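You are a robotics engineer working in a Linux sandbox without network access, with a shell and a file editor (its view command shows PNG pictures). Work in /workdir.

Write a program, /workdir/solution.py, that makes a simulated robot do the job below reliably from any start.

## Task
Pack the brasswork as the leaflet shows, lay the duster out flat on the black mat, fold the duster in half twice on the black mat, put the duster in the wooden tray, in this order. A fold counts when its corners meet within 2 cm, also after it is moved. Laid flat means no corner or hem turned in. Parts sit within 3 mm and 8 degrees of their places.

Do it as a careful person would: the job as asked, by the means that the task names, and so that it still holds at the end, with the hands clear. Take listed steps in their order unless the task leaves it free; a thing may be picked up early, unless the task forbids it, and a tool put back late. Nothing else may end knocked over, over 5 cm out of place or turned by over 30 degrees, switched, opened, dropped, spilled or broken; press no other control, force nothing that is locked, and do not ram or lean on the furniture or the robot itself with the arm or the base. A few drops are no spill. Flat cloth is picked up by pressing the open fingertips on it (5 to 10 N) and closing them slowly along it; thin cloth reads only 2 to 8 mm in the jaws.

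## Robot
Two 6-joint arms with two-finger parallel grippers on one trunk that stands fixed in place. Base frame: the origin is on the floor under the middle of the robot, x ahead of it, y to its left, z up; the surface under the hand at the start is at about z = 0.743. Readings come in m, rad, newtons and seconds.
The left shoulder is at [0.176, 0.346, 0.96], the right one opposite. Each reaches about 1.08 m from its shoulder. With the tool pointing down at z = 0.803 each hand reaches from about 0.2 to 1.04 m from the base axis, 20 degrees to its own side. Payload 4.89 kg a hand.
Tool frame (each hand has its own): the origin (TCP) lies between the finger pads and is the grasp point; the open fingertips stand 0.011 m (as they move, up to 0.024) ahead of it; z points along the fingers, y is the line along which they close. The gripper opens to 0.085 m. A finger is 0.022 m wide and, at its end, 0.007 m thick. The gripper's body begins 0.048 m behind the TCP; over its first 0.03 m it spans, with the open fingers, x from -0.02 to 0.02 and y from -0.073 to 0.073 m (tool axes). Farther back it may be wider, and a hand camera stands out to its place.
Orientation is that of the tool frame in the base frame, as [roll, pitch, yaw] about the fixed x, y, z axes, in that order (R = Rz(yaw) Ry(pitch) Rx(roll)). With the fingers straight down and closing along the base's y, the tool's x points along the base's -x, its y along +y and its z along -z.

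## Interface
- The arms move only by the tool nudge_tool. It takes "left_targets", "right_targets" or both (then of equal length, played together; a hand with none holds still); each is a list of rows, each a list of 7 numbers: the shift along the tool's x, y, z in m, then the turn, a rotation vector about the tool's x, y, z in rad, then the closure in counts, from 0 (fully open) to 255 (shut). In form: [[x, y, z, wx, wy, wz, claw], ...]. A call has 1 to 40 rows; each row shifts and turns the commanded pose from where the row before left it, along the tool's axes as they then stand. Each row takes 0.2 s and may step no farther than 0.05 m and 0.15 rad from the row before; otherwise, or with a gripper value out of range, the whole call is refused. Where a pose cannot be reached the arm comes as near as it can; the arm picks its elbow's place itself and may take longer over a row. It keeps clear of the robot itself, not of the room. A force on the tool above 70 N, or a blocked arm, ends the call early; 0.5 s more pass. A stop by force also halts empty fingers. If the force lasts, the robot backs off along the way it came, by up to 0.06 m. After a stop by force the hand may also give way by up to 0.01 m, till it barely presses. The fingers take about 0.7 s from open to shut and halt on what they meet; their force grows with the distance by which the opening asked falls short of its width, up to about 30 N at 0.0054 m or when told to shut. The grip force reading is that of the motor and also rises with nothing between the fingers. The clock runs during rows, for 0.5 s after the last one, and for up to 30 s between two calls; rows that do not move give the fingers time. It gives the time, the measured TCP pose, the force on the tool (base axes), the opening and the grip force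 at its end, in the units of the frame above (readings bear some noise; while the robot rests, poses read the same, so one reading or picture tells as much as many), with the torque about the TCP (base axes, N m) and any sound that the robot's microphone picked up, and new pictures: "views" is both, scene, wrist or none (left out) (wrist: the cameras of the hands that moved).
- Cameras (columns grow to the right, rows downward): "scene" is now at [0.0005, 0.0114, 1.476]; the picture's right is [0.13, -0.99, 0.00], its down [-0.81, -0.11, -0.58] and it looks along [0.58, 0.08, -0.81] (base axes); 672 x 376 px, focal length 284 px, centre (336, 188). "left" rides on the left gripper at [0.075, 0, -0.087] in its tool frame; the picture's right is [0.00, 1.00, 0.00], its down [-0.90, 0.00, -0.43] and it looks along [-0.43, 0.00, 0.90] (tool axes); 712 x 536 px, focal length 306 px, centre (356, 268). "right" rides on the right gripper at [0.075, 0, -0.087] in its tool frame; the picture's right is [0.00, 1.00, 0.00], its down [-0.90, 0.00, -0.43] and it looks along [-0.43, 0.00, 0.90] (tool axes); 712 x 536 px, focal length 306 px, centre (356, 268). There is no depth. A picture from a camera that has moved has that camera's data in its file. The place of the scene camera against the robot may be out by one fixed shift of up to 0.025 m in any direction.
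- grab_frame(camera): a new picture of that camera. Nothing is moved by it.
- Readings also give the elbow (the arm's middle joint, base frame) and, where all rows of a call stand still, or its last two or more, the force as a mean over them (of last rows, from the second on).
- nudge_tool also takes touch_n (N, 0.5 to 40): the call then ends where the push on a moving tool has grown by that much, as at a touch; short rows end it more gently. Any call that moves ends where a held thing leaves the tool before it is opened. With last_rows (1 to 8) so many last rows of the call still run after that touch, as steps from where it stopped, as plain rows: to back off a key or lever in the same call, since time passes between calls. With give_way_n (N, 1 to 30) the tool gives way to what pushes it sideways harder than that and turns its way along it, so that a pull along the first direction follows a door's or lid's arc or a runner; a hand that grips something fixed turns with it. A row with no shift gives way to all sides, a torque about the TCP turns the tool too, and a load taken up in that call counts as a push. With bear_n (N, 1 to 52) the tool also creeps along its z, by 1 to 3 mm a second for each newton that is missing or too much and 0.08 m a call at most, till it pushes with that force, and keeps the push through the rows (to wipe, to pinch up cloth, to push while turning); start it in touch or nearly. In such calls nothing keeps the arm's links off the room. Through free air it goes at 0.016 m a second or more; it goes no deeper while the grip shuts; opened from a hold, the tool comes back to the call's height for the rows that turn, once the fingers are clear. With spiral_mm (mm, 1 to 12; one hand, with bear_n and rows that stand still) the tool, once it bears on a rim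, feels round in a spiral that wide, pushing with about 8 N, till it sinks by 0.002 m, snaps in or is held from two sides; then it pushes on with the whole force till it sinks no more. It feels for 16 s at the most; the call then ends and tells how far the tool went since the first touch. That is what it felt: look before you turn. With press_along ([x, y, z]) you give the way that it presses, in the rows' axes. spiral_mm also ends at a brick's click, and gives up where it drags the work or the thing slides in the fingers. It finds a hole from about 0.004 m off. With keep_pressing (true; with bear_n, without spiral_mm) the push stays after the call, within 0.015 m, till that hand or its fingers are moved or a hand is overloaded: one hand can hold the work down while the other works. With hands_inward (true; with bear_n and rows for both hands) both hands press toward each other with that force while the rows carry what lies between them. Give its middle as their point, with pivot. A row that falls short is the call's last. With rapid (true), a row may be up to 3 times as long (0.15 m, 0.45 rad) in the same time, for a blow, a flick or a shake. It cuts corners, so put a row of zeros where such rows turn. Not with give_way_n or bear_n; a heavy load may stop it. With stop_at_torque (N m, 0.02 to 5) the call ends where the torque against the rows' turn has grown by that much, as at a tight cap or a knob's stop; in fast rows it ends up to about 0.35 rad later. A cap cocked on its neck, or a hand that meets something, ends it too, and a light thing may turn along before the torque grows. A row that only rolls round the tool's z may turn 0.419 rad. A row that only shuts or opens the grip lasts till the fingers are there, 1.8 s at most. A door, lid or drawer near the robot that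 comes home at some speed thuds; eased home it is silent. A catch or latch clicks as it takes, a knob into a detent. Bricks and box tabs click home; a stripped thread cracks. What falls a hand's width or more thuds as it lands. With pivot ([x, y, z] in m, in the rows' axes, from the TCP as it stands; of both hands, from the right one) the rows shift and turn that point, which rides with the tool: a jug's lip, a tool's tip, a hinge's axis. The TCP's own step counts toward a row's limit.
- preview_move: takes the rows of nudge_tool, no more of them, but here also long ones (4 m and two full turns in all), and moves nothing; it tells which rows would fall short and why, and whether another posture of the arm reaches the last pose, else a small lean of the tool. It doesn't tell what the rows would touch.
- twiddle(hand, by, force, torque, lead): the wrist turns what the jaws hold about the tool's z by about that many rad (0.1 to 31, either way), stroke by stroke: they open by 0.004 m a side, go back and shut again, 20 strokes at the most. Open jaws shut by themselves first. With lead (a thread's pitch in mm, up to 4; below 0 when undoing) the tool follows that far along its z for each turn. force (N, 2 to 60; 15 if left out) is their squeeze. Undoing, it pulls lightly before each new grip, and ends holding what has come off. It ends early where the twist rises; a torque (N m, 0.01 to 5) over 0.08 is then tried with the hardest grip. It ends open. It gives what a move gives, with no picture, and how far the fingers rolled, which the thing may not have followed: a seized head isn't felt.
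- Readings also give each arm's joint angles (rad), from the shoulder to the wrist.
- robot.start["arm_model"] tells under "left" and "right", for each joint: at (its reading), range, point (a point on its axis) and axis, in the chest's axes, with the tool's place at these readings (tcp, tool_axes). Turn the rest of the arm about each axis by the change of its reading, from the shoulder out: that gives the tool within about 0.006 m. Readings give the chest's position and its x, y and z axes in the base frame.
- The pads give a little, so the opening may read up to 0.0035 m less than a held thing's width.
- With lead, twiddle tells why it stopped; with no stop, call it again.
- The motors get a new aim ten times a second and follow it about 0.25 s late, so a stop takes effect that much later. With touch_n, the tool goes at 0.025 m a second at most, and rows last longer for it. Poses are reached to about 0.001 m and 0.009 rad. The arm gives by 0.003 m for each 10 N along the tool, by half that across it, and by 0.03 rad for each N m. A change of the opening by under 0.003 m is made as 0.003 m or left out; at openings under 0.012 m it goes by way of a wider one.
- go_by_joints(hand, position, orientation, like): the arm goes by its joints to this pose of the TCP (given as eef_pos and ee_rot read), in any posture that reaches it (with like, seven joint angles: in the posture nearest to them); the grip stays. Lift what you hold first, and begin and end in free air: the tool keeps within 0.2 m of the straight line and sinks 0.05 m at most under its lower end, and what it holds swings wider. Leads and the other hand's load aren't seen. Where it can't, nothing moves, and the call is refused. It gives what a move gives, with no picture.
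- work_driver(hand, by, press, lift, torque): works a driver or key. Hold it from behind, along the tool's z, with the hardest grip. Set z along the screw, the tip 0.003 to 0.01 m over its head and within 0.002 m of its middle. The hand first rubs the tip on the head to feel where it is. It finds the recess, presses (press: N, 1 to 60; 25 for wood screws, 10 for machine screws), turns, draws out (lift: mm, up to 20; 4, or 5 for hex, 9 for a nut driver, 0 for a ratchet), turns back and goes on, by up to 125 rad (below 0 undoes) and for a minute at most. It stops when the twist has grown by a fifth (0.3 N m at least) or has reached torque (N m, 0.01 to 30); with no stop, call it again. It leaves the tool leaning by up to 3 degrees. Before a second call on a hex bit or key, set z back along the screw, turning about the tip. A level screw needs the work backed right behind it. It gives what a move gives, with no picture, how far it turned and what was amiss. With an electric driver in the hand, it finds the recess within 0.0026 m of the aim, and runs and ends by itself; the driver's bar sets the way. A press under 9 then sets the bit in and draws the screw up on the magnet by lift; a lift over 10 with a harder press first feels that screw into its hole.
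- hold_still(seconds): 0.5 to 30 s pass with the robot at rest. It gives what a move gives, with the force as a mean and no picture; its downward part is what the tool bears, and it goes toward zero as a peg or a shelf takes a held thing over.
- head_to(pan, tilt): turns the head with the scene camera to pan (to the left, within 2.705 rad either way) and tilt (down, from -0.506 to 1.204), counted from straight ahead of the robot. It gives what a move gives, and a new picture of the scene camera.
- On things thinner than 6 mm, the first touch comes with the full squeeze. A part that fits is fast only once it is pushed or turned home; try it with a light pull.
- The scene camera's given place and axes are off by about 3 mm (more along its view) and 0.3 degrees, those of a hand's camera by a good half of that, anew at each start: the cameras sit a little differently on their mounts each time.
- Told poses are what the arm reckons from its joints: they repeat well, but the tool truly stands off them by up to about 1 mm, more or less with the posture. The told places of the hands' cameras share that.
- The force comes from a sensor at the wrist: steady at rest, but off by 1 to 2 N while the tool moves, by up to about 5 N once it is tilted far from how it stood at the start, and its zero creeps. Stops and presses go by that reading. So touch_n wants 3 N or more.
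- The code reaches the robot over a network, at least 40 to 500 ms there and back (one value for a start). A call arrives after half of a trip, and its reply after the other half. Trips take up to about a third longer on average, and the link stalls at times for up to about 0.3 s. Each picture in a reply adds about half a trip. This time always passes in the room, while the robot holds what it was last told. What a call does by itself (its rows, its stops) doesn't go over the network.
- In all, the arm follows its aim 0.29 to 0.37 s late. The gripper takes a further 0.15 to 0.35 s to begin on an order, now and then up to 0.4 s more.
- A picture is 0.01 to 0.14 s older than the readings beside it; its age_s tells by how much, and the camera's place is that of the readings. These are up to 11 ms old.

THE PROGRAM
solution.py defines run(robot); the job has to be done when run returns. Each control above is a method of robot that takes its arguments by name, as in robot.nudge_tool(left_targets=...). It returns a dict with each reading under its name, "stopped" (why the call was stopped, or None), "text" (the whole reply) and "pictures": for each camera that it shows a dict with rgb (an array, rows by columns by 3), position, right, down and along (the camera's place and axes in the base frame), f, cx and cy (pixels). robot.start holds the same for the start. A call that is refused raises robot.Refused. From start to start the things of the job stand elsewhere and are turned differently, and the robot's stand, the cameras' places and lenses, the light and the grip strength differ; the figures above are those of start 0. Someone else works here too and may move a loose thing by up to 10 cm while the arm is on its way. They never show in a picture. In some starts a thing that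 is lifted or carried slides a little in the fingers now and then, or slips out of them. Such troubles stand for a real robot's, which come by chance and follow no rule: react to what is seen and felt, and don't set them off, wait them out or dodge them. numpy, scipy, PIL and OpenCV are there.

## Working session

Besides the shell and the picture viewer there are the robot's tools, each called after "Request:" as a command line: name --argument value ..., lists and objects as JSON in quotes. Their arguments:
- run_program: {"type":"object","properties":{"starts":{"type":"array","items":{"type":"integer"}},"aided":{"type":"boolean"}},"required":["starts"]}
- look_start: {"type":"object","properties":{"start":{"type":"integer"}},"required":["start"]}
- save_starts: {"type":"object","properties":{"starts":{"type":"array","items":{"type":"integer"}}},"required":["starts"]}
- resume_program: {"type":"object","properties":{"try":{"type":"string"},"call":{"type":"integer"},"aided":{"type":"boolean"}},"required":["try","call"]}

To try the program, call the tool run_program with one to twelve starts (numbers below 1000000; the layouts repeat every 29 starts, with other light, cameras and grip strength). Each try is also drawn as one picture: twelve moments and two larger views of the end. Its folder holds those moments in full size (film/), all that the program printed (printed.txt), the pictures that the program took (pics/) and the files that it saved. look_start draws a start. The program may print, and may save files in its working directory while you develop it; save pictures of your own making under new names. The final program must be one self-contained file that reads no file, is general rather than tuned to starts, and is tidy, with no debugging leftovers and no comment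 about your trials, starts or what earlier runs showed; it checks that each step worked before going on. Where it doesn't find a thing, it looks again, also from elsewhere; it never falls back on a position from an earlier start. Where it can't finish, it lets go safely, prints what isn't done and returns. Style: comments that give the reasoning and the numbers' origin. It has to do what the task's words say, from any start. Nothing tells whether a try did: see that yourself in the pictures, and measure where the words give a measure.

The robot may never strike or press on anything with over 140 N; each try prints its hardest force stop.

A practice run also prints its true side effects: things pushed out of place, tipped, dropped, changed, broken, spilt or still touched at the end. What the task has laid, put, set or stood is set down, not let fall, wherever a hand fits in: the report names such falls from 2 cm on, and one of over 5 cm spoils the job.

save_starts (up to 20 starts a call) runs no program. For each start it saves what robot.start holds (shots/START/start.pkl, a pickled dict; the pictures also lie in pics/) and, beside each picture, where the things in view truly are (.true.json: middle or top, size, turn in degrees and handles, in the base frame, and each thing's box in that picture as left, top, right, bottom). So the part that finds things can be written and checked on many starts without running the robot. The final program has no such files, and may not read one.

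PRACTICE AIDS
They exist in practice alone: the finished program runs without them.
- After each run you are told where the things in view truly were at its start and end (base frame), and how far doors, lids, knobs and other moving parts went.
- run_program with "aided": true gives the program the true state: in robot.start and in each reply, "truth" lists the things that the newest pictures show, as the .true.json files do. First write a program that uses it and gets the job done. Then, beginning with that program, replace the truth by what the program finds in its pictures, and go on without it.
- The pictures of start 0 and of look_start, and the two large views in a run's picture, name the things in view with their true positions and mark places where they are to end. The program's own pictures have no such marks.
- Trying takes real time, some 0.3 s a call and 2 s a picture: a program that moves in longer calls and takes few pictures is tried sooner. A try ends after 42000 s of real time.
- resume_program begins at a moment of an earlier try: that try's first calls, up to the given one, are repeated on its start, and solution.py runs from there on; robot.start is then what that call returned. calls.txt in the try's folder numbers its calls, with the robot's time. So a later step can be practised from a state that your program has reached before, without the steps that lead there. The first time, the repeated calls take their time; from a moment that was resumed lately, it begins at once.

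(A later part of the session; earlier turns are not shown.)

```bash
cd /workdir && cat src/a_core.py && cat src/g_run.py && cat dev/x0.py && cat dev/x1.py && cat dev/cl.py && cat dev/e12.py
```

```text
"""Packs the brasswork, lays the duster flat on the mat, folds it twice and puts it in the tray.

Lengths are in metres in the base frame, unless a table says millimetres. Where things stand is
found in the wrist cameras' pictures; only their shapes, colours and heights are built in.
"""
from dataclasses import dataclass, replace
from itertools import product

import cv2
import numpy as np
from scipy.optimize import minimize
from scipy.spatial.transform import Rotation

LEFT, RIGHT = "left", "right"
UP = np.array([0.0, 0.0, 1.0])
BENCH_Z = 0.740  # the bench's top
MAT_Z = 0.743    # the mat is 3 mm thick


class Trouble(Exception):
    """A step could not be done."""


def unit(vector):
    return np.asarray(vector, float) / max(np.linalg.norm(vector), 1e-12)


def at(xy, z):
    return np.array([xy[0], xy[1], z], float)


def bearing(vector):
    return float(np.arctan2(vector[1], vector[0]))


def toward(angle):
    return np.array([np.cos(angle), np.sin(angle)])


def wrap(angle, period=2 * np.pi):
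    return (angle + period / 2) % period - period / 2


def ramp(value, low, high):
    return np.clip((value - low) / (high - low), 0, 1)


def spin(yaw):
    return Rotation.from_rotvec(UP * yaw)


def turned(xy, angle):
    return np.asarray(xy) @ spin(angle).as_matrix()[:2, :2].T


# ------------------------------------------------------------------------------------ the arms

FINGERS_DOWN = Rotation.from_matrix(np.diag([-1.0, 1.0, -1.0]))
FULL_GAP = 0.085
CAMERA = np.array([0.075, 0.0, -0.087])  # the wrist camera's place in the tool's frame
# From robot.start["arm_model"]: each arm swings about an upright axis, the hand hangs 0.134 m
# inward of the arm's plane, and the last joint turns 3.05 rad either way (less a margin here).
ARM_AXIS = {LEFT: np.array([0.06, 0.42]), RIGHT: np.array([0.06, -0.42])}
HAND_OFFSET = {LEFT: 0.134, RIGHT: -0.134}
SHOULDER_Z = 0.96
WRIST_RANGE = 3.0


def down(yaw=0.0, pitch=0.0):
    """Fingers down and closing along y, tipped forward by pitch, then turned by yaw."""
    return spin(yaw) * Rotation.from_euler("y", -pitch) * FINGERS_DOWN


def heading(hand, position):
    """The yaw at which the last joint is in the middle of its range."""
    reach = np.asarray(position)[:2] - ARM_AXIS[hand]
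    return bearing(reach) + np.arcsin(HAND_OFFSET[hand] / max(np.linalg.norm(reach), 0.15))


def reachable_yaw(hand, position, yaw):
    middle = heading(hand, position)
    return middle + np.clip(wrap(yaw - middle), -WRIST_RANGE, WRIST_RANGE)


def spare_reach(hand, position, rotation):
    """How far the arm is from its limits. Upper arm and forearm are 0.816 m together; from their
    end a 0.1 m link leads to the tool's axis, 0.242 m behind the TCP. With that wrist nearer than
    0.285 m to the arm's axis, a low hand folds the arm against the robot's body."""
    pointing = rotation.apply(UP)
    wrist = position - 0.242 * pointing
    forward = at(toward(heading(hand, wrist)), 0)
    end = wrist - 0.1 * unit(np.cross(pointing, np.cross(UP, forward))) - at(ARM_AXIS[hand], SHOULDER_Z)
    return min(0.816 - np.hypot(end @ forward, end[2]), np.linalg.norm(wrist[:2] - ARM_AXIS[hand]) - 0.285)


def tip_length(gap):
    """How far the fingertips stand ahead of the TCP: they swing on arcs, 11 mm open to 24 shut."""
    return float(np.interp(gap, [0.0, 0.03, 0.05, 0.07, FULL_GAP], [0.0245, 0.024, 0.022, 0.017, 0.011]))


def fingertip(rotation, gap, side):
    """From the TCP to the lowest corner of one pad's end; side is -1 or 1 along the tool's y."""
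    low = np.clip(-rotation.apply([1, 0, 0])[2] / 0.1, -1, 1)
    return rotation.apply([0.011 * low, side * gap / 2, tip_length(gap)])


def closure(gap):
    return float(np.clip(255 * (1 - gap / FULL_GAP), 0, 255))


def between(hand, start, end, step, turn_step):
    """Poses from start to end, one for each row, turning the way that the last joint allows."""
    yaws, leans = [], []
    for position, rotation in (start, end):
        turn = rotation * FINGERS_DOWN.inv()
        middle = heading(hand, position)
        yaws.append(middle + wrap(2 * np.arctan2(*turn.as_quat()[2:]) - middle))
        leans.append(spin(-yaws[-1]) * turn)
    tip = (leans[0].inv() * leans[1]).as_rotvec()
    angle = abs(yaws[1] - yaws[0]) + np.linalg.norm(tip)
    rows = max(np.linalg.norm(end[0] - start[0]) / step, angle / turn_step)

    def pose(share):
        return (start[0] + share * (end[0] - start[0]),
                spin(yaws[0] + share * (yaws[1] - yaws[0])) * leans[0]
                * Rotation.from_rotvec(share * tip) * FINGERS_DOWN)
    return pose, max(1, int(np.ceil(rows)))


class Arms:
    """Moves the hands to poses of the base frame and keeps the newest readings."""

    def __init__(self, robot):
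        self.robot = robot
        self.state = dict(robot.start)
        self.claw = {hand: closure(self.gap(hand)) for hand in (LEFT, RIGHT)}
        self.camera_error = {hand: np.zeros(3) for hand in (LEFT, RIGHT)}

    def position(self, hand):
        return np.array(self.state[hand + "_eef_pos"])

    def rotation(self, hand):
        return Rotation.from_euler("xyz", self.state[hand + "_ee_rot"])

    def gap(self, hand):
        return self.state[hand + "_finger_gap"]

    def downward(self, hand):
        """Straight down, in the tool's axes."""
        return [float(v) for v in self.rotation(hand).inv().apply(-UP)]

    def send(self, rows, **options):
        """Plays {hand: rows}; returns why that was stopped, or None."""
        count = len(next(iter(rows.values())))
        for first in range(0, count, 40):
            targets = {hand + "_targets": [[float(v) for v in row] for row in own[first:first + 40]]
                       for hand, own in rows.items()}
            self.state.update(self.robot.nudge_tool(**targets, **options))
            if self.state["stopped"]:
                break
        return self.state["stopped"]

    def rows(self, routes, step, turn_step=0.14):
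        """Rows for {hand: [(position, rotation or None), ...]}; the hands pass their poses together.
        A row may shift 0.05 m and turn 0.15 rad."""
        last = {hand: (self.position(hand), self.rotation(hand)) for hand in routes}
        rows = {hand: [] for hand in routes}
        for poses in zip(*routes.values()):
            legs = {hand: between(hand, last[hand], (np.asarray(p, float), last[hand][1] if r is None else r),
                                  step, turn_step)
                    for hand, (p, r) in zip(routes, poses)}
            count = max(own for _, own in legs.values())
            for hand, (pose, _) in legs.items():
                for index in range(1, count + 1):
                    (p0, r0), last[hand] = last[hand], pose(index / count)
                    shift, turn = r0.inv().apply(last[hand][0] - p0), r0.inv() * last[hand][1]
                    rows[hand].append([*shift, *turn.as_rotvec(), self.claw[hand]])
        return rows

    def move(self, routes, step=0.045, rest=0, **options):
        """Follows the routes, then rests for so many rows; returns what went amiss, or None."""
        rows = self.rows(routes, step)
        for hand in rows:
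            rows[hand] += [[0] * 6 + [self.claw[hand]]] * rest
        stopped = self.send(rows, **options)
        # A row out of reach ends the call without a stop; under bear_n the height is the robot's affair.
        axes = 2 if "bear_n" in options else 3
        short = any(np.linalg.norm((self.position(hand) - route[-1][0])[:axes]) > 0.008
                    for hand, route in routes.items())
        return stopped or ("out of reach" if short else None)

    def can(self, routes):
        """Whether the arms could follow these routes to their ends."""
        targets = {hand + "_targets": [[float(v) for v in row] for row in own]
                   for hand, own in self.rows(routes, 0.2, 0.45).items()}
        return "fall short" not in self.robot.preview_move(**targets)["text"]

    def go(self, hand, position, rotation=None, **options):
        return self.move({hand: [(position, rotation)]}, **options)

    def shift(self, offsets, **options):
        return self.move({hand: [(self.position(hand) + offset, None)] for hand, offset in offsets.items()}, **options)

    def travel(self, hand, position, rotation, height, **options):
        """Up to the given height, across, and down to the pose."""
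        here = self.position(hand)
        route = [(at(here, height), None)] if here[2] < height - 0.003 else []
        route.append((at(position, max(height, position[2])), rotation))
        if position[2] < height:
            route.append((position, rotation))
        return self.move({hand: route}, **options)

    def withdraw(self, goals, height):
        """Up to the given height and on to {hand: pose}. Where a hand is hemmed in by the other arm
        or by the body, it first steps to its own side or forward."""
        for forward, aside in ((0, 0), (0, 0.05), (0.06, 0), (0.06, 0.1), (-0.05, 0.05)):
            routes = {}
            for hand, goal in goals.items():
                step = [forward, aside * np.sign(ARM_AXIS[hand][1]), 0.02 * bool(forward or aside)]
                first = self.position(hand) + step
                routes[hand] = [(first, None), (at(first, max(first[2], height)), None), goal]
            if self.can(routes):
                return self.move(routes, rest=2)
        return "out of reach"

    def grip(self, hands, gap, rows=1, **options):
        """Sets the opening; over several rows it changes evenly."""
        plan = {hand: [[0] * 6 + [claw] for claw in np.linspace(self.claw[hand], closure(gap), rows + 1)[1:]]
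                for hand in hands}
        self.claw.update({hand: closure(gap) for hand in hands})
        return self.send(plan, **options)

    def look(self, hand):
        picture = self.robot.grab_frame(camera=hand)["pictures"][hand]
        return View(picture, self.rotation(hand).apply(self.camera_error[hand]))



# ------------------------------------------------------------------------------------- the job

def clear_hands(arms):
    """Sets down whatever a hand still holds, opens it and takes it up out of the way."""
    for hand in (LEFT, RIGHT):
        if arms.claw[hand] == closure(0.0) and arms.gap(hand) > 0.0008:
            arms.go(hand, at(arms.position(hand), BENCH_Z + 0.02), step=0.004, touch_n=5)
        arms.grip([hand], min(arms.gap(hand) + 0.03, FULL_GAP), rows=2)
        arms.withdraw({hand: (at(arms.position(hand), max(arms.position(hand)[2], 0.95)), None)}, CLEAR_Z)


def run(robot):
    arms = Arms(robot)
    packer, duster = Packer(arms), Duster(arms)
    to_do = ["pack the brasswork", "lay the duster flat", "fold it once", "fold it again", "put it in the tray"]
    try:
        arms.go(RIGHT, [0.55, -0.35, 1.0], down())  # out of the left arm's way
        packer.calibrate()
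        # The searches begin where the bench has room: the mat right of the block, the tray right of the mat.
        beside = packer.block.foot[:2] - [0.035, 0.395]
        duster.mat = duster.locate(LEFT, MAT, MAT_HALF, [beside, beside + [0.05, -0.1], beside + [-0.05, 0.1]])
        packer.pack(duster.mat)
        if not packer.missing():
            to_do.remove("pack the brasswork")
        duster.find_tray()
        outline = duster.lay_flat(duster.mat.foot[:2] + [0.22, -0.4])
        to_do.remove("lay the duster flat")
        outline = duster.fold_in_half(outline)
        to_do.remove("fold it once")
        outline = duster.fold_in_quarters(outline)
        to_do.remove("fold it again")
        duster.put_in_tray(outline)
        to_do.remove("put it in the tray")
        arms.withdraw({RIGHT: duster.parked(RIGHT)}, CLEAR_Z)
        packer.inspect(packer.filled)  # it has to hold at the end
    except (Trouble, robot.Refused) as trouble:
        print("Stopped:", trouble)
    clear_hands(arms)
    faults = [f"not done: {step}" for step in to_do] + [f"not in the block: {name}" for name in packer.missing()]
    print("\n".join(faults + duster.doubts) or "All is done.")

OUT = []
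def rel(tag, B=None):
    C = np.array(true('duster')[0]['own_corners']) * 1000; C = C - C[0]
    f = lambda v: '(' + ','.join('%d' % round(x) for x in v) + ')'
    OUT.append(tag + ''.join(f(C[k] if B is None else np.r_[(C - B)[k, :2], C[k, 2]]) for k in (1, 2, 3))); return C
def skim(d, hand, track, lift=0.002, force=7, layers=4, rows=4):
    """track[0] -> track[1] just above the cloth, press there, then on through the rest."""
    arms = d.arms
    other = LEFT if hand == RIGHT else RIGHT
    arms.withdraw({other: d.parked(other)}, CLEAR_Z)
    for poses in d.leanings({hand: track}, MAT_Z + layers * LAYER)[:24:3]:
        own = poses[hand]
        if arms.can({hand: [(at(own[0][0], OVER_Z), own[0][1]), *own, (at(own[-1][0], OVER_Z), None)]}): break
    arms.claw[hand] = closure(0.012)
    arms.move({hand: [(at(own[0][0], OVER_Z), own[0][1]), (own[0][0] + (lift + 0.008) * UP, None)]})
    arms.move({hand: [(own[0][0] + lift * UP, None), (own[1][0] + lift * UP, None), own[1]]}, step=0.005)
    bear = dict(bear_n=force, press_along=arms.downward(hand))
    arms.send({hand: [STILL + [arms.claw[hand]]] * rows}, **bear)
    if len(own) > 2: arms.move({hand: [(at(p, arms.position(hand)[2]), None) for p, _ in own[2:]]}, step=0.005, **bear)
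    d.lift([hand])
def begin(robot):
    arms = Arms(robot); d = Duster(arms); arms.save = True; d.notes = True
    arms.look(LEFT)
    d.mat = Thing(MAT, at(true('black mat')[0]['top'], BENCH_Z), spin(0))
    rel('start')
    return arms, d, np.array(true('duster')[0]['own_corners'])[0, :2]

@logged
def run(robot):
    arms, d, c0 = begin(robot); out = unit([-1, 1])
    def look(tag):
        top, stack = d.corners(c0, out, 4); rel(tag); OUT.append('seen%s' % np.round((top - c0) * 1000).astype(int).tolist())
    for x, tag in ((0.022, 'near'), (0.065, 'mid'), (0.15, 'far'), (0.022, 'near')):
        skim(d, LEFT, [c0 + [x, -0.055], c0 + [x, -0.018]]); look(tag)
    print('RESULT', ' '.join(OUT))
LAYOUTS = np.array([[0.629, -0.112, 0.891, -0.583], [0.682, -0.125, 1.02, -0.545], [0.67, -0.223, 0.964, -0.677], [0.705, -0.227, 1.088, -0.612], [0.533, -0.141, 0.921, -0.507], [0.63, -0.171, 1.027, -0.516], [0.542, -0.159, 0.946, -0.509], [0.678, -0.157, 1.016, -0.578], [0.607, -0.258, 1.045, -0.565], [0.501, -0.133, 0.878, -0.511], [0.63, -0.224, 1.047, -0.571], [0.739, -0.169, 0.979, -0.643], [0.609, -0.121, 0.961, -0.526], [0.689, -0.176, 1.036, -0.591], [0.556, -0.121, 0.971, -0.464], [0.579, -0.204, 1.041, -0.461], [0.702, -0.192, 0.934, -0.681], [0.598, -0.153, 1.027, -0.467], [0.634, -0.157, 0.967, -0.575], [0.676, -0.209, 1.114, -0.53], [0.643, -0.254, 1.057, -0.587], [0.565, -0.169, 0.906, -0.585], [0.652, -0.131, 1.044, -0.505], [0.718, -0.172, 1.054, -0.584], [0.725, -0.16, 1.064, -0.581], [0.596, -0.236, 1.001, -0.585], [0.481, -0.262, 0.965, -0.47], [0.637, -0.159, 1.074, -0.469], [0.708, -0.167, 0.923, -0.641]])

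def layout():
    C = np.array(true('duster')[0]['own_corners'])
    return int(np.linalg.norm(LAYOUTS - np.r_[C[0, :2], C[2, :2]], axis=1).argmin())
def corners(tag=''):
    d = true('duster')
    if d:
        C = np.array(d[0]['own_corners']); D = np.linalg.norm(C[:, None] - C[None], axis=2) * 1000
        s = ' '.join(str(np.round(c * 1000).astype(int).tolist()) for c in C) + ' top %s open %s' % (d[0]['top_z'], d[0]['lies_open'])
        if d[0]['lies_open'] < 0.7: s += ' MISS 03:%.0f 12:%.0f' % (D[0, 3], D[1, 2])
        if d[0]['lies_open'] < 0.4: s += ' 01:%.0f 23:%.0f max %.0f' % (D[0, 1], D[2, 3], D.max())
        print('DUSTER', tag, s.replace(', ', ',')); return C
SHOT = [0]
_look = Arms.look
def look(self, hand):
    v = _look(self, hand)
    if SHOT[0] >= 0 and getattr(self, 'save', False):
        SHOT[0] += 1; pickle.dump(dict(pic=dict(rgb=v.rgb, position=v.eye, right=v.axes[0], down=v.axes[1], along=v.axes[2], f=v.focal, cx=v.centre[0], cy=v.centre[1]), truth=TRUTH['now']), open('v%02d.pkl' % SHOT[0], 'wb'))
    return v
Arms.look = look
_see = Duster.see
def see(self, *a, **k):
    o = _see(self, *a, **k)
    print('SEE v%02d' % SHOT[0], ' '.join(str(np.round(c * 1000).astype(int).tolist()) for c in o.corners).replace(', ', ','), 'area %.3f yaw %.2f' % (o.area / SIDE ** 2, o.yaw)); corners(); return o
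Duster.see = see
_slide = Duster.slide
def slide(self, tracks, *a, **k):
    print('SLIDE', {h[0]: (np.round(t[0], 3).tolist(), np.round(t[-1], 3).tolist()) for h, t in tracks.items()}, a, k)
    r = _slide(self, tracks, *a, **k); print('SLID', r, {h[0]: np.round(self.arms.rotation(h).apply([0, 0, -1]), 2).tolist() for h in tracks}); return r
Duster.slide = slide
_send = Arms.send
def send(self, rows, **o):
    r = _send(self, rows, **o)
    return r
Arms.send = send
watch(Duster, 'locate', 'take', 'fold', 'stow')
def peek(self, holds, tag):
    for h in holds: self.arms.look(h.hand)
    corners(tag + ' v%02d' % SHOT[0])
Duster.peek = peek

def note(self, hold, tag):
    if getattr(self, 'notes', False):
        self.arms.look(hold.hand); corners('note %s %s v%02d' % (hold.hand[0], tag.replace(' ', ''), SHOT[0]))
Duster.note = note

_corners = Duster.corners
def _c(self, near, outward, layers):
    r = _corners(self, near, outward, layers); print('TIPS', layers, 'near', np.round(near * 1000), 'top', np.round(r[0] * 1000), 'stack', np.round(r[1] * 1000))
    corners('close %s v%02d' % ({2: 'one' if outward[1] < 0 else 'c3', 4: 'mat', 5: 'tray'}[layers], SHOT[0])); return r
Duster.corners = _c
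def mark(name, text):
    f = getattr(Duster, name)
    def g(self, *a):
        print(text); self.arms.save = True; return f(self, *a)
    setattr(Duster, name, g)
mark('fold_in_half', 'FLAT'); mark('fold_in_quarters', 'FOLD1'); mark('put_in_tray', 'FOLD2')
_pack = Packer.pack
def _p(self, mat):
    if BRASS_TOO: _pack(self, mat)
    print('PACKED'); self.arms.save = True
Packer.pack = _p
BRASS_TOO = True
_run = run
@logged
def run(robot):
    print('layout', layout())
    _run(robot)
    print('DONE')
```

```bash
cd /workdir && sed -n 212,275p src/f_duster.py && cat src/e_outline.py && cat dev/harness.py && cat dev/mock.py && cat dev/tags.py
```

```text
        return goal, max(EDGES, key=lambda edge: DIAGONALS[edge].sum(0) @ (goal - outline.centre))

    def tow(self, outline, goal, edge):
        """Draws the duster toward goal by this edge, for as far as the fingers can go at once.
        Returns where its middle should then be."""
        shares = np.linspace(0, 1, 41)
        length = np.linalg.norm(goal - outline.centre) + abs(outline.yaw) * SIDE / 2

        def way(point):  # it is turned square over the first two thirds of the way
            offset = np.exp(-1j * outline.yaw * np.minimum(1.5 * shares, 1)) * complex(*(point - outline.centre))
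            return outline.centre + np.outer(shares, goal - outline.centre) + np.c_[offset.real, offset.imag]

        def free(hand, track):
            # A pressing finger jams against the mat's 3 mm edge, so one that starts beside it stays there.
            beside = beyond(self.mat, MAT_HALF, track)
            return (((beside[0] < -0.008) | (beside > 0.02)) & (beyond(self.tray, TRAY_HALF, track) > 0.03)
                    & (np.linalg.norm(track - ARM_AXIS[hand], axis=1) < 1.02))
        start, end = outline.corners[edge]
        outward = unit(start + end - 2 * outline.centre)
        spots = [(along, abs(inset - 0.025),
                  outline.edge(start + along / SIDE * (end - start), outward) - inset * outward)
                 for along, inset in product(np.arange(0.025, SIDE - 0.02, 0.015), (0.014, 0.028))]
        choices = {LEFT: [], RIGHT: []}
        for (along, cost, spot), hand in product(spots, choices):
            share = shares[max(np.argmin(np.r_[free(hand, way(spot)), False]) - 1, 0)]
            # A leading corner that overhangs its finger by much catches on the mat and rolls under.
            if share * length > min(0.06, 0.7 * length) and (hand == RIGHT or along < 0.06):
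                choices[hand].append((share, along, cost, way(spot)))
        # Two fingers near the corners keep the edge taut. One alone serves for a short way only.
        plans = [(min(left[0], right[0]), {LEFT: left, RIGHT: right}, left[1] + SIDE - right[1] + left[2] + right[2])
                 for left, right in product(*choices.values()) if right[1] - left[1] > 0.11]
        plans += [(min(left[0], 0.09 / length), {LEFT: left}, left[1] + left[2]) for left in choices[LEFT]]
        plans.sort(key=lambda plan: 1.2 * plan[2] - plan[0] * (length + 0.1))
        for count in (2, 1):
            for share, hands, _ in [plan for plan in plans if len(plan[1]) == count][:41:8]:
                stops = np.linspace(0, 40 * share, 4).round().astype(int)
                if self.slide({hand: own[3][stops] for hand, own in hands.items()}):
                    return way(outline.centre)[stops[-1]]
        # No finger gets at the first corner. Drawn along its other diagonal, the duster lets it trail
        # out; drawn from nearer the edge's middle, it also turns toward square.
        shift = (0.07 + max(beyond(self.mat, MAT_HALF, start), 0) / 2) * unit(end - outline.centre)
        wanted = SIDE * np.clip(0.8 - outline.yaw, 0.5, 0.8)
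        for _, _, spot in sorted(spots[1::2], key=lambda spot: abs(spot[0] - wanted)):
            track = spot + np.outer(shares, shift)
            if free(RIGHT, track).all() and self.slide({RIGHT: track[::20]}):
                return outline.centre + shift
        raise Trouble("the duster lies where the hands can't draw it")

    @staticmethod
    def short_corner(outline):
        """The corner that is out of square with the other three, and the way to its proper place."""
        corners, ideal = outline.corners, DIAGONALS * SIDE / 2
        places = []
        for k in range(4):
            rest = np.arange(4) != k
            a, b = ideal[rest] - ideal[rest].mean(0), corners[rest] - corners[rest].mean(0)
            angle = np.arctan2((a[:, 0] * b[:, 1] - a[:, 1] * b[:, 0]).sum(), (a * b).sum())
            place = corners[rest].mean(0) + turned(ideal[k] - ideal[rest].mean(0), angle)
            places.append((np.linalg.norm(turned(a, angle) - b), k, place - corners[k]))
        return min(places, key=lambda place: place[0])[1:]

    @staticmethod
    def flat(outline):
        """A hem or corner turned in, or a pleat, shortens a side and takes from the area."""


# ------------------------------------------------------------------------- seeing the duster

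SIDE = 0.38          # of the open duster
CLOTH_Z = MAT_Z + 0.002
NEAR_LEFT, NEAR_RIGHT, FAR_RIGHT, FAR_LEFT = range(4)
DIAGONALS = np.array([[-1, 1], [-1, -1], [1, -1], [1, 1]])


class Outline:
    """The largest patch of yellow in a picture, as it lies on the bench."""

    def __init__(self, view):
        self.view = view
        self.chart = Chart(view.point([view.centre[0], FINGER_ROW / 2], CLOTH_Z), 0.6, 0.0015)
        red, green, blue = np.moveaxis(view.rgb.astype(np.float32), -1, 0)
        yellow = (np.minimum(red, green) - blue) * (cv2.dilate(view.yellow, np.ones((3, 3))) > 0.5)
        plan = view.sample(cv2.GaussianBlur(yellow, (0, 0), 0.7), self.chart.points(CLOTH_Z))
        # A blurred edge lies where the colour is half as strong as within.
        level = 0.5 * np.median(plan[plan > 40]) if (plan > 40).any() else np.inf
        mask = cv2.morphologyEx((plan > level).astype(np.uint8), cv2.MORPH_OPEN, np.ones((3, 3)))
        contours, _ = cv2.findContours(mask, cv2.RETR_EXTERNAL, cv2.CHAIN_APPROX_NONE)
        contour = max(contours, key=cv2.contourArea, default=np.zeros((1, 1, 2), np.int32))
        self.mask = cv2.drawContours(np.zeros_like(mask), [contour], -1, 1, -1)
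        self.area = self.mask.sum() * self.chart.cell ** 2
        self.points = self.chart.place(contour[:, 0, ::-1])
        self.whole = view.shows(np.c_[self.points, np.full(len(self.points), CLOTH_Z)])
        rough = wrap(np.radians(cv2.minAreaRect(self.points.astype(np.float32))[2]), np.pi / 2)
        self.corners = np.array([self.corner(unit(way)) for way in turned(DIAGONALS, rough)])
        self.centre = self.corners.mean(0)
        near_left, near_right, far_right, far_left = self.corners
        across = near_left + far_left - near_right - far_right
        self.yaw = bearing(far_left + far_right - near_left - near_right + [across[1], -across[0]])

    def corner(self, way):
        """The outline's tip in this direction; blur has rounded about 2 mm off it."""
        reach = self.points @ way
        tip = self.points[reach > reach.max() - 0.002].mean(0)
        return tip + way * (reach.max() + 0.002 - tip @ way)

    def edge(self, through, way):
        """Where the line through this point, going this way, last leaves the duster."""
        offset = self.points - through
        aside = np.abs(offset @ [-way[1], way[0]])
        return through + way * (offset @ way)[aside <= max(aside.min(), 0.004)].max()


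def layer_corners(view, near, outward, z):
    """In a close picture of a stack of corners: the tip of the top layer, and the tip of the whole stack.
    Each layer's edge throws a thin shadow. Seen from a hub inside the stack, the top layer's edge is the
    innermost unbroken dark line; it is traced over a fan of rays by dynamic programming."""
    light = cv2.GaussianBlur(np.log(view.rgb[..., :2].mean(2, dtype=np.float32) + 8), (0, 0), 0.7)
    shadow = cv2.morphologyEx(light, cv2.MORPH_BLACKHAT, cv2.getStructuringElement(cv2.MORPH_ELLIPSE, (7, 7)))
    rays = toward(bearing(outward) + np.linspace(-0.5, 0.5, 81)).T
    fan = near - 0.1 * outward + rays[:, None] * np.arange(0.035, 0.14, 0.0005)[:, None]
    points = np.dstack([fan, np.full(fan.shape[:2], z)])
    bare = (view.sample(view.yellow, points) < 0.5) | (view.sample(view.light, points) < -0.6)
    lines = np.maximum(ramp(cv2.blur(view.sample(shadow, points), (1, 3)), 0.025, 0.07), bare)
    gains = lines - 1.5 * np.maximum.accumulate(np.pad(lines, ((0, 0), (5, 0)))[:, :-5], axis=1)
    jumps = 0.02 * np.subtract.outer(*[np.arange(fan.shape[1])] * 2) ** 2
    total, sources = gains[0], []
    for gain in gains[1:]:
        sources.append((total - jumps).argmax(1))
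        total = gain + (total - jumps).max(1)
    path = [total.argmax()]
    for source in sources[::-1]:
        path.insert(0, source[path[0]])
    edges = (fan[np.arange(len(rays)), steps] for steps in (path, len(bare.T) - 1 - (~bare)[:, ::-1].argmax(1)))
    return [edge[(edge @ outward).argmax()] for edge in edges]

# ---- development harness (not part of the final program)
import sys, traceback, pickle, functools
np.set_printoptions(suppress=True, precision=4, linewidth=220)
TRUTH = {'now': None}
class Spy:
    def __init__(s, robot):
        s._r = robot; s.start = robot.start; s.Refused = robot.Refused; s.n = 0; TRUTH['now'] = robot.start.get('truth')
    def __getattr__(s, name):
        f = getattr(s._r, name)
        def call(**kw):
            r = f(**kw); s.n += 1
            if r.get('truth') is not None: TRUTH['now'] = r['truth']
            o = {k: v for k, v in kw.items() if not k.endswith('_targets')}
            line = '  #%d %s %s' % (s.n, name, o or '')
            for h in ('left', 'right'):
                if h + '_targets' in kw and h + '_eef_pos' in r:
                    line += ' %s[%d] %s F%s gap %.4f' % (h[0].upper(), len(kw[h + '_targets']), np.array(r[h + '_eef_pos']), r[h + '_contact_force'], r[h + '_finger_gap'])
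            if 'time' in r: line += ' t=%.1f' % r['time']
            if r.get('stopped'): line += ' STOP: ' + r['stopped'][:110]
            tx = r.get('text', '')
            if name == 'preview_move': line += ' PREVIEW ' + repr({k: v for k, v in r.items() if k not in ('truth',)})[:0] + r['text'][:150]; tx = ''
            for key in ('short', 'sound', 'heard', 'spiral', 'felt', 'thud'):
                for ln in tx.split('\n'):
                    if key in ln and 'STOP' not in line: line += ' NOTE: ' + ln[:200]; break
            print(line)
            return r
        return call
def true(name): return [t for t in (TRUTH['now'] or []) if t['name'] == name]
def fmt(v):
    if isinstance(v, Thing):
        s = '%s %s yaw %.3f m %.2f' % (v.kind.name, v.foot, v.yaw, v.match)
        up = v.rotation.apply(UP)
        if abs(up[2]) < 0.9999: s += ' up %s' % up
        T = [dict(t, centre=t.get('centre', t.get('top'))) for t in true(v.kind.name)]
        if T and v.foot[2] > 0.5:
            t = min(T, key=lambda t: np.linalg.norm(np.array(t['centre']) - v.middle))
            s += ' (err mm %s tilt %s yaw %s)' % (np.round((v.middle + (v.rotation.apply([0.0015, 0, 0]) if v.kind is LAMP else 0) - t['centre']) * 1000, 1), t.get('tilt'), t.get('yaw'))
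        return s
    if isinstance(v, Grasp): return 'Grasp %s yaw %.2f pitch %.2f skew %.1f merit %.4f' % (v.position, v.yaw, v.pitch, v.skew, v.merit)
    if isinstance(v, (list, tuple)): return '[' + '; '.join(fmt(x) for x in v) + ']'
    if isinstance(v, np.ndarray) and v.size > 30: return '<%s>' % (v.shape,)
    if isinstance(v, float): return '%.4f' % v
    return repr(v)[:300] if not isinstance(v, np.ndarray) else str(v).replace('\n', '')
def watch(owner, *names, after=None):
    for name in names:
        f = getattr(owner, name) if owner is not None else globals()[name]
        def wrapper(*a, _f=f, _n=name, **k):
            r = _f(*a, **k); print(_n.upper(), fmt(r), after(*a) if after else ''); return r
        if owner is None: globals()[name] = wrapper
        else: setattr(owner, name, wrapper)
def logged(main):
    def run(robot):
        old = sys.stdout; sys.stdout = open('log.txt', 'w', buffering=1)
        try: main(Spy(robot))
        except Exception: traceback.print_exc(file=sys.stdout); print('CRASH', sys.exc_info()[1], file=old)
        finally:
            if robot.start.get('truth') is not None: robot.head_to(pan=2.6, tilt=-0.4)  # shortens the report
            sys.stdout.close(); sys.stdout = old
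    return run
def trues():
    return ' '.join('%s%s/%s/%s' % (t['name'].split()[-1][0], np.round(np.array(t['centre']) * 1000).astype(int).tolist(), t['tilt'], t['yaw']) for t in TRUTH['now'] or [] if t['name'] in (LAMP.name, VALVE.name, CUP.name, WHISTLE.name)).replace(', ', ',')
watch(None, 'find_block', 'find_parts')
watch(Packer, 'approach', 'take', 'insert', 'set_aside')
watch(Packer, 'calibrate', after=lambda s: (s.arms.camera_error[LEFT], fmt(s.block)))
watch(Packer, 'inspect', after=lambda s, i: (s.filled, fmt(s.block)[15:], trues()))
"""Kinematic stand-in with flat-shaded pictures: catches plain errors before a real try."""
import sys,os,pickle,json,glob,numpy as np,cv2
sys.path.insert(0,'/workdir'); os.makedirs('/tmp/mock',exist_ok=True); os.chdir('/tmp/mock')
import solution as S
from scipy.spatial.transform import Rotation as R
n=int(sys.argv[1]); st=pickle.load(open(f'/workdir/shots/{n}/start.pkl','rb')); T={}
for f in sorted(glob.glob(f'/workdir/shots/{n}/pics/*.true.json')):
    d=json.load(open(f)); d=d if isinstance(d,list) else d.get('things',d)
    for t in d: T[t['name']]=t
m=np.array(T['black mat']['top']); tr=np.array((T.get('wooden tray') or {'centre':T['brass tray']['top']})['centre'])
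KINDS={k.name:k for k in (S.LAMP,S.VALVE,S.CUP,S.WHISTLE)}
PARTS=[S.Thing(k,np.r_[m[:2]+o,.74],S.spin(y)) for k,o,y in ((S.LAMP,[-.15,.47],1.),(S.LAMP,[0,.55],2.5),(S.VALVE,[-.16,.38],0),(S.CUP,[-.07,.36],0),(S.CUP,[-.1,.6],0),(S.WHISTLE,[-.08,.45],0))]
HELD=[]; B=S.Thing(S.BLOCK,np.r_[m[:2]+[.035,.395],.74],S.spin(0))
def brass(s,p,r,rows):
    gap=0.085*(1-rows[-1][6]/255)
    if HELD:
        part,f,q=HELD; part.foot=p+r.apply(f); part.rotation=r*q; part.sunk=0
        if gap>part.kind.width:
            HELD.clear(); g=S.BLOCK_TOP if S.beyond(B,S.BLOCK_HALF,part.middle[:2])<0 else S.MAT_Z if abs(part.middle[1]-m[1])<.28 else .74
            if part.axis[2]>0.97:
                part.rotation=S.spin(part.yaw); part.foot[2]=g
                for i in range(6):
                    if np.linalg.norm((S.seat(B,i).foot-part.foot)[:2])<0.003: part.foot=S.seat(B,i).foot; part.sunk=.016
            else: n=S.lying(part.kind,part.middle,g,S.bearing(part.axis)); part.foot,part.rotation=n.foot,n.rotation
            while any(o is not part and not o.sunk and np.linalg.norm((o.middle-part.middle)[:2])<0.05 for o in PARTS) and g<.75: part.foot=part.foot+[0,0.01,0]
            print('mock release',part.kind.name,part.foot,part.axis)
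    else:
        for part in PARTS:
            if np.linalg.norm(part.middle-p)<0.04 and gap<part.kind.width: HELD.extend([part,r.inv().apply(part.foot-p),r.inv()*part.rotation]); break
class Robot:
    class Refused(Exception): pass
    def __init__(s):
        s.start=dict(st,truth=list(T.values())); s.s={k:v for k,v in s.start.items() if k!='pictures'}; s.cloth=np.array(T['duster']['own_corners'])[:,:2]; s.stage=0; s.s['text']=''
    def nudge_tool(s,**k):
        for h in('left','right'):
            rows=k.get(h+'_targets')
            if rows is None: continue
            assert 1<=len(rows)<=40
            p=np.array(s.s[h+'_eef_pos']); r=R.from_euler('xyz',s.s[h+'_ee_rot'])
            for w in rows:
                assert np.linalg.norm(w[:3])<=0.05 and np.linalg.norm(w[3:6])<=0.15 and 0<=w[6]<=255,w
                p=p+r.apply(w[:3]); r=r*R.from_rotvec(w[3:6])
                if S.spare_reach(h,p,r)<0: print('REACH',h,p)
            if h=='left': brass(s,p,r,rows)
            s.s.update({h+'_eef_pos':p.tolist(),h+'_ee_rot':r.as_euler('xyz').tolist(),h+'_finger_gap':max(0.085*(1-w[6]/255),HELD[0].kind.width-.001 if HELD and h=='left' else 0.003),h+'_mean force':[0,0,0]})
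        s.s['time']+=0.2*len(rows or k.get('left_targets'))+0.8; s.s['stopped']=None
        return dict(s.s,pictures={})
    def preview_move(s,**k): return dict(text='ok')
    def head_to(s,**k): return {}
    def grab_frame(s,camera):
        p=np.array(s.s[camera+'_eef_pos']); r=R.from_euler('xyz',s.s[camera+'_ee_rot'])
        pic=dict(position=p+r.apply([.075,0,-.087]),right=r.apply([0,1,0]),down=r.apply([-.903,0,-.43]),along=r.apply([-.43,0,.903]),f=306.,cx=356,cy=268,rgb=np.full((536,712,3),(82,115,92),np.uint8))
        v=S.View(pic); im=pic['rgb']
        def poly(xy,z,c): cv2.fillConvexPoly(im,np.round(v.project(np.c_[xy,np.full(len(xy),z)])*16-8).astype(np.int32),c,cv2.LINE_AA,4)
        poly(m[:2]+S.SQUARE*S.MAT_HALF,.743,(88,88,92)); poly(tr[:2]+S.SQUARE*.125,.755,(120,85,75))
        b=S.Thing(S.BLOCK,np.r_[m[:2]+[.035,.395],.74],S.spin(0)); l=S.paint(v,[b],np.zeros((536,712),np.uint8)); im[l==S.WOOD]=(130,95,85); im[l==S.HOLE]=(20,30,70)
        l=S.paint(v,sorted(PARTS,key=lambda t:-np.linalg.norm(t.middle-v.eye)),np.zeros((536,712),np.uint8)); im[l==S.BRASS]=(190,160,60); im[l==S.COPPER]=(220,150,105); im[l==S.GREY]=(110,110,110)
        poly(s.cloth,.745,(230,190,40)); return dict(pictures={camera:pic},truth=list(dict(T,duster=dict(T['duster'],own_corners=np.c_[s.cloth,np.full(4,.744)].tolist())).values()))
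rb=Robot(); c=m[:2]+[0,-.045]
def after(name,f):
    g=getattr(S.Duster,name)
    def w(*a,**k): r=g(*a,**k); f(); return r
    setattr(S.Duster,name,w)
def setc(x): rb.cloth=x
def tow(self,o,*g,_t=S.Duster.tow):
    r=_t(self,o,*g); setc(r+S.DIAGONALS*.19); return r
S.Duster.tow=tow
def fo(): rb.stage+=1; setc(c+[-.095,0]+S.DIAGONALS*[.09,.19] if rb.stage==1 else c+[-.095,.095]+S.DIAGONALS*.09)
_lb=S.Duster.left_behind; S.Duster.left_behind=lambda *a: _lb(*a) and False
after('fold',fo)
def dr(self,o,_d=S.Duster.draw_over_rim):
    r=_d(self,o); setc(r+S.DIAGONALS*.09); return r
S.Duster.draw_over_rim=dr
def sl(self,t,*a,_s=S.Duster.slide,**k):
    r=_s(self,t,*a,**k)
    if a and a[0]==5: setc(rb.cloth+t['right'][-1]-t['right'][0])
    return r
S.Duster.slide=sl
S.run(rb); os.system("grep -E 'REACH|Error|Trouble|line|DONE' log.txt | tail -8 | cut -c1-200; grep -o 't=[0-9.]*' log.txt | tail -1")

_corners = Duster.corners
def _c(self, near, outward, layers):
    r = _corners(self, near, outward, layers); print('TIPS', layers, 'near', np.round(near * 1000), 'top', np.round(r[0] * 1000), 'stack', np.round(r[1] * 1000))
    corners('close %s v%02d' % ({2: 'one' if outward[1] < 0 else 'c3', 4: 'mat', 5: 'tray'}[layers], SHOT[0])); return r
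Duster.corners = _c
def mark(name, text):
    f = getattr(Duster, name)
    def g(self, *a):
        print(text); self.arms.save = True; return f(self, *a)
    setattr(Duster, name, g)
mark('fold_in_half', 'FLAT'); mark('fold_in_quarters', 'FOLD1'); mark('put_in_tray', 'FOLD2')
```

```bash
cd /workdir && ls runs | cut -c1-3 | uniq -c | tr '\n' ' '; grep -n "def line_up" -A32 /tmp/f_half.py; sed -n 275,322p src/f_duster.py; grep -n "TRAY" src/c_shapes.py; ls dev
```

```text
      1 002       1 004       1 005       1 006       2 007       8 008       1 009      12 010       3 011       4 012       1 013      12 014       1 015      12 016      12 017      12 018      12 019      12 020      12 021       1 022      12 023      12 024      12 025      12 026      12 027      12 028       1 029       1 030      12 031       1 032       1 033 498:    def line_up(self, corner, yaw, just_folded=False):
499-        """Draws the top of the four layers till its corner lies over the lowest one's; returns the tips."""
500-        forward, left = toward(yaw), toward(yaw + np.pi / 2)
501-        outward = unit(left - forward)
502-        top, stack = self.corners(corner, outward, 4)
503-        under = corner if just_folded else stack  # a move draws the upper layers back, and bares the lowest
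504-        for stroke in range(4):
505-            # The second layer lies inside the fold and so stands out. It follows the top one for about
506-            # 0.6 of the way, and is to end no more than 8 mm past the lowest.
507-            way = under + 0.004 * forward - top
508-            way -= left * np.clip(0.6 * way @ left + (stack - under) @ left - 0.008, 0, max(way @ left, 0))
509-            if just_folded and not stroke:  # the hem is still curled, and looks shorter than it is
510-                way = left * max(0.8 * way @ left, 0.005)
511-            elif np.abs([way @ forward, way @ left]).max() < 0.006:
512-                break
513-            self.drag(top - 0.035 * outward - (0.09 if way @ left < -0.005 else 0) * left, way, 4)
514-            top, stack = self.corners(corner, outward, 4)
515-        return top, stack, under
516-
517-    # To the tray
518-
519-    def put_in_tray(self, outline):
520-        """The jaws get more of the top layer than of the lowest, and draw it out of line. That can only be put
521-        right on the mat, which holds the lowest layer. So they take no more than the thick edge into the tray.
522-        On the smooth wood a fingertip then slides the duster as a whole."""
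523-        for _ in range(3):
524-            self.find_tray()
525-            outline = self.see(self.draw_over_rim(outline), 0.14)
526-            if beyond(self.tray, TRAY_HALF, outline.corners[EDGES[3]].mean(0)) < -0.03:
527-                break
528-        else:
529-            raise Trouble("the duster is not in the tray")
530-        if beyond(self.mat, MAT_HALF, outline.corners[NEAR_LEFT]) < -0.03:
        """A hem or corner turned in, or a pleat, shortens a side and takes from the area."""
        sides = np.linalg.norm(outline.corners - np.roll(outline.corners, 1, 0), axis=1)
        return sides.min() > SIDE - 0.012 and outline.area > 0.965 * SIDE ** 2

    def smooth(self, outline, inward):
        """Pulls out a pleat by the ends of the short side. Where two sides are short, a corner is turned
        in: one that lies on top comes out when drawn outward, one that lies under when drawn inward."""
        lengths = np.array([np.linalg.norm(np.subtract(*outline.corners[edge])) for edge in EDGES])
        spots = outline.corners - 0.025 * np.array([unit(corner - outline.centre) for corner in outline.corners])
        if np.sort(lengths)[1] > SIDE - 0.014:
            left, right = spots[EDGES[lengths.argmin()]]
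            way = unit(left - right) * (SIDE + 0.004 - lengths.min()) / 2
            self.slide({LEFT: [left, left + way], RIGHT: [right, right - way]}, step=0.005)
        else:
            index, missing = self.short_corner(outline)
            track = [spots[index], spots[index] + missing * (-1.5 if inward else 1)]
            self.slide({LEFT if index in (NEAR_LEFT, FAR_LEFT) else RIGHT: track}, step=0.01)

    def lay_flat(self, xy):
        # To the right of the mat's middle, the duster and the hands keep away from the leaflet.
        goal = self.mat.foot[:2] + [-0.006, -0.04]
        repairs = 0
        for _ in range(12):
            outline = self.see(xy, 0.25)
            xy = outline.centre
            # Beyond the far edge a finger has to find room on the mat.
            room = -beyond(self.mat, MAT_HALF, outline.corners[[FAR_LEFT, FAR_RIGHT]]).max()
            if beyond(self.mat, MAT_HALF, outline.points).max() > 0.003 or abs(goal - xy)[1] > 0.03 or room < 0.011:
                xy = self.tow(outline, *self.next_leg(outline, goal))
            elif self.flat(outline):
                return outline
            else:
                self.smooth(outline, inward=repairs == 1)
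                repairs += 1
        raise Trouble("the duster would not lie flat on the mat")

    # Taking it by an edge

    def load_share(self, hold):
        """Where the hand bears on the cloth: -1 on its outer finger alone, 1 on its inner one."""
        force, torque = (np.array(self.arms.state[hold.hand + name]) for name in ("_contact_force", "_wrist_torque"))
        inward, gap = at(hold.inward, 0), self.arms.gap(hold.hand)
        moment = torque @ np.cross(UP, inward) + tip_length(gap) * force @ inward
        return -moment / max(force[2], 3) / (gap / 2 + 0.003)

    def take(self, hold, gather):
        """Gathers the edge into the jaws; returns whether they have cloth."""
        arms, hand, eased = self.arms, hold.hand, gather.eased
65:TRAY_HALF = np.array([0.125, 0.125])
66:TRAY = Kind("wooden tray", [piece(BROWN, SQUARE * TRAY_HALF, (0, 1000), (28, 1000))],
base0.py
br.sh
build.sh
cl.py
drg.py
e1.py
e10.py
e11.py
e12.py
e13.py
e2.py
e3.py
e4.py
e5.py
e6.py
e7.py
e8.py
e9.py
endc.py
f1.py
fix.py
folds.sh
geo.py
harness.py
ins.py
it.py
last.sh
lay.py
lib.py
logwrap.py
m.png
m2.png
mc.py
mc2.py
miss.py
mk.sh
mock.py
mont.py
off.py
p1.py
p2.py
p3.py
p4.py
pk.py
pk2.py
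rel.py
res.py
sheet.py
sheet0.png
sheet1.png
sheet2.png
sheet3.png
sheet4.png
show.sh
stat.py
stat2.py
stat3.py
steps.py
stw.py
stw2.py
stw3.py
stw4.py
t.py
t2.py
t3.py
t4.py
t5.py
t6.py
t7.py
tags.py
tips.py
tk.py
tk1.py
tk2.py
tows.sh
trim.py
v1.py
v2.py
v3.py
v4.py
v5.py
v6.py
v7.py
vv.py
x0.py
x1.py
```

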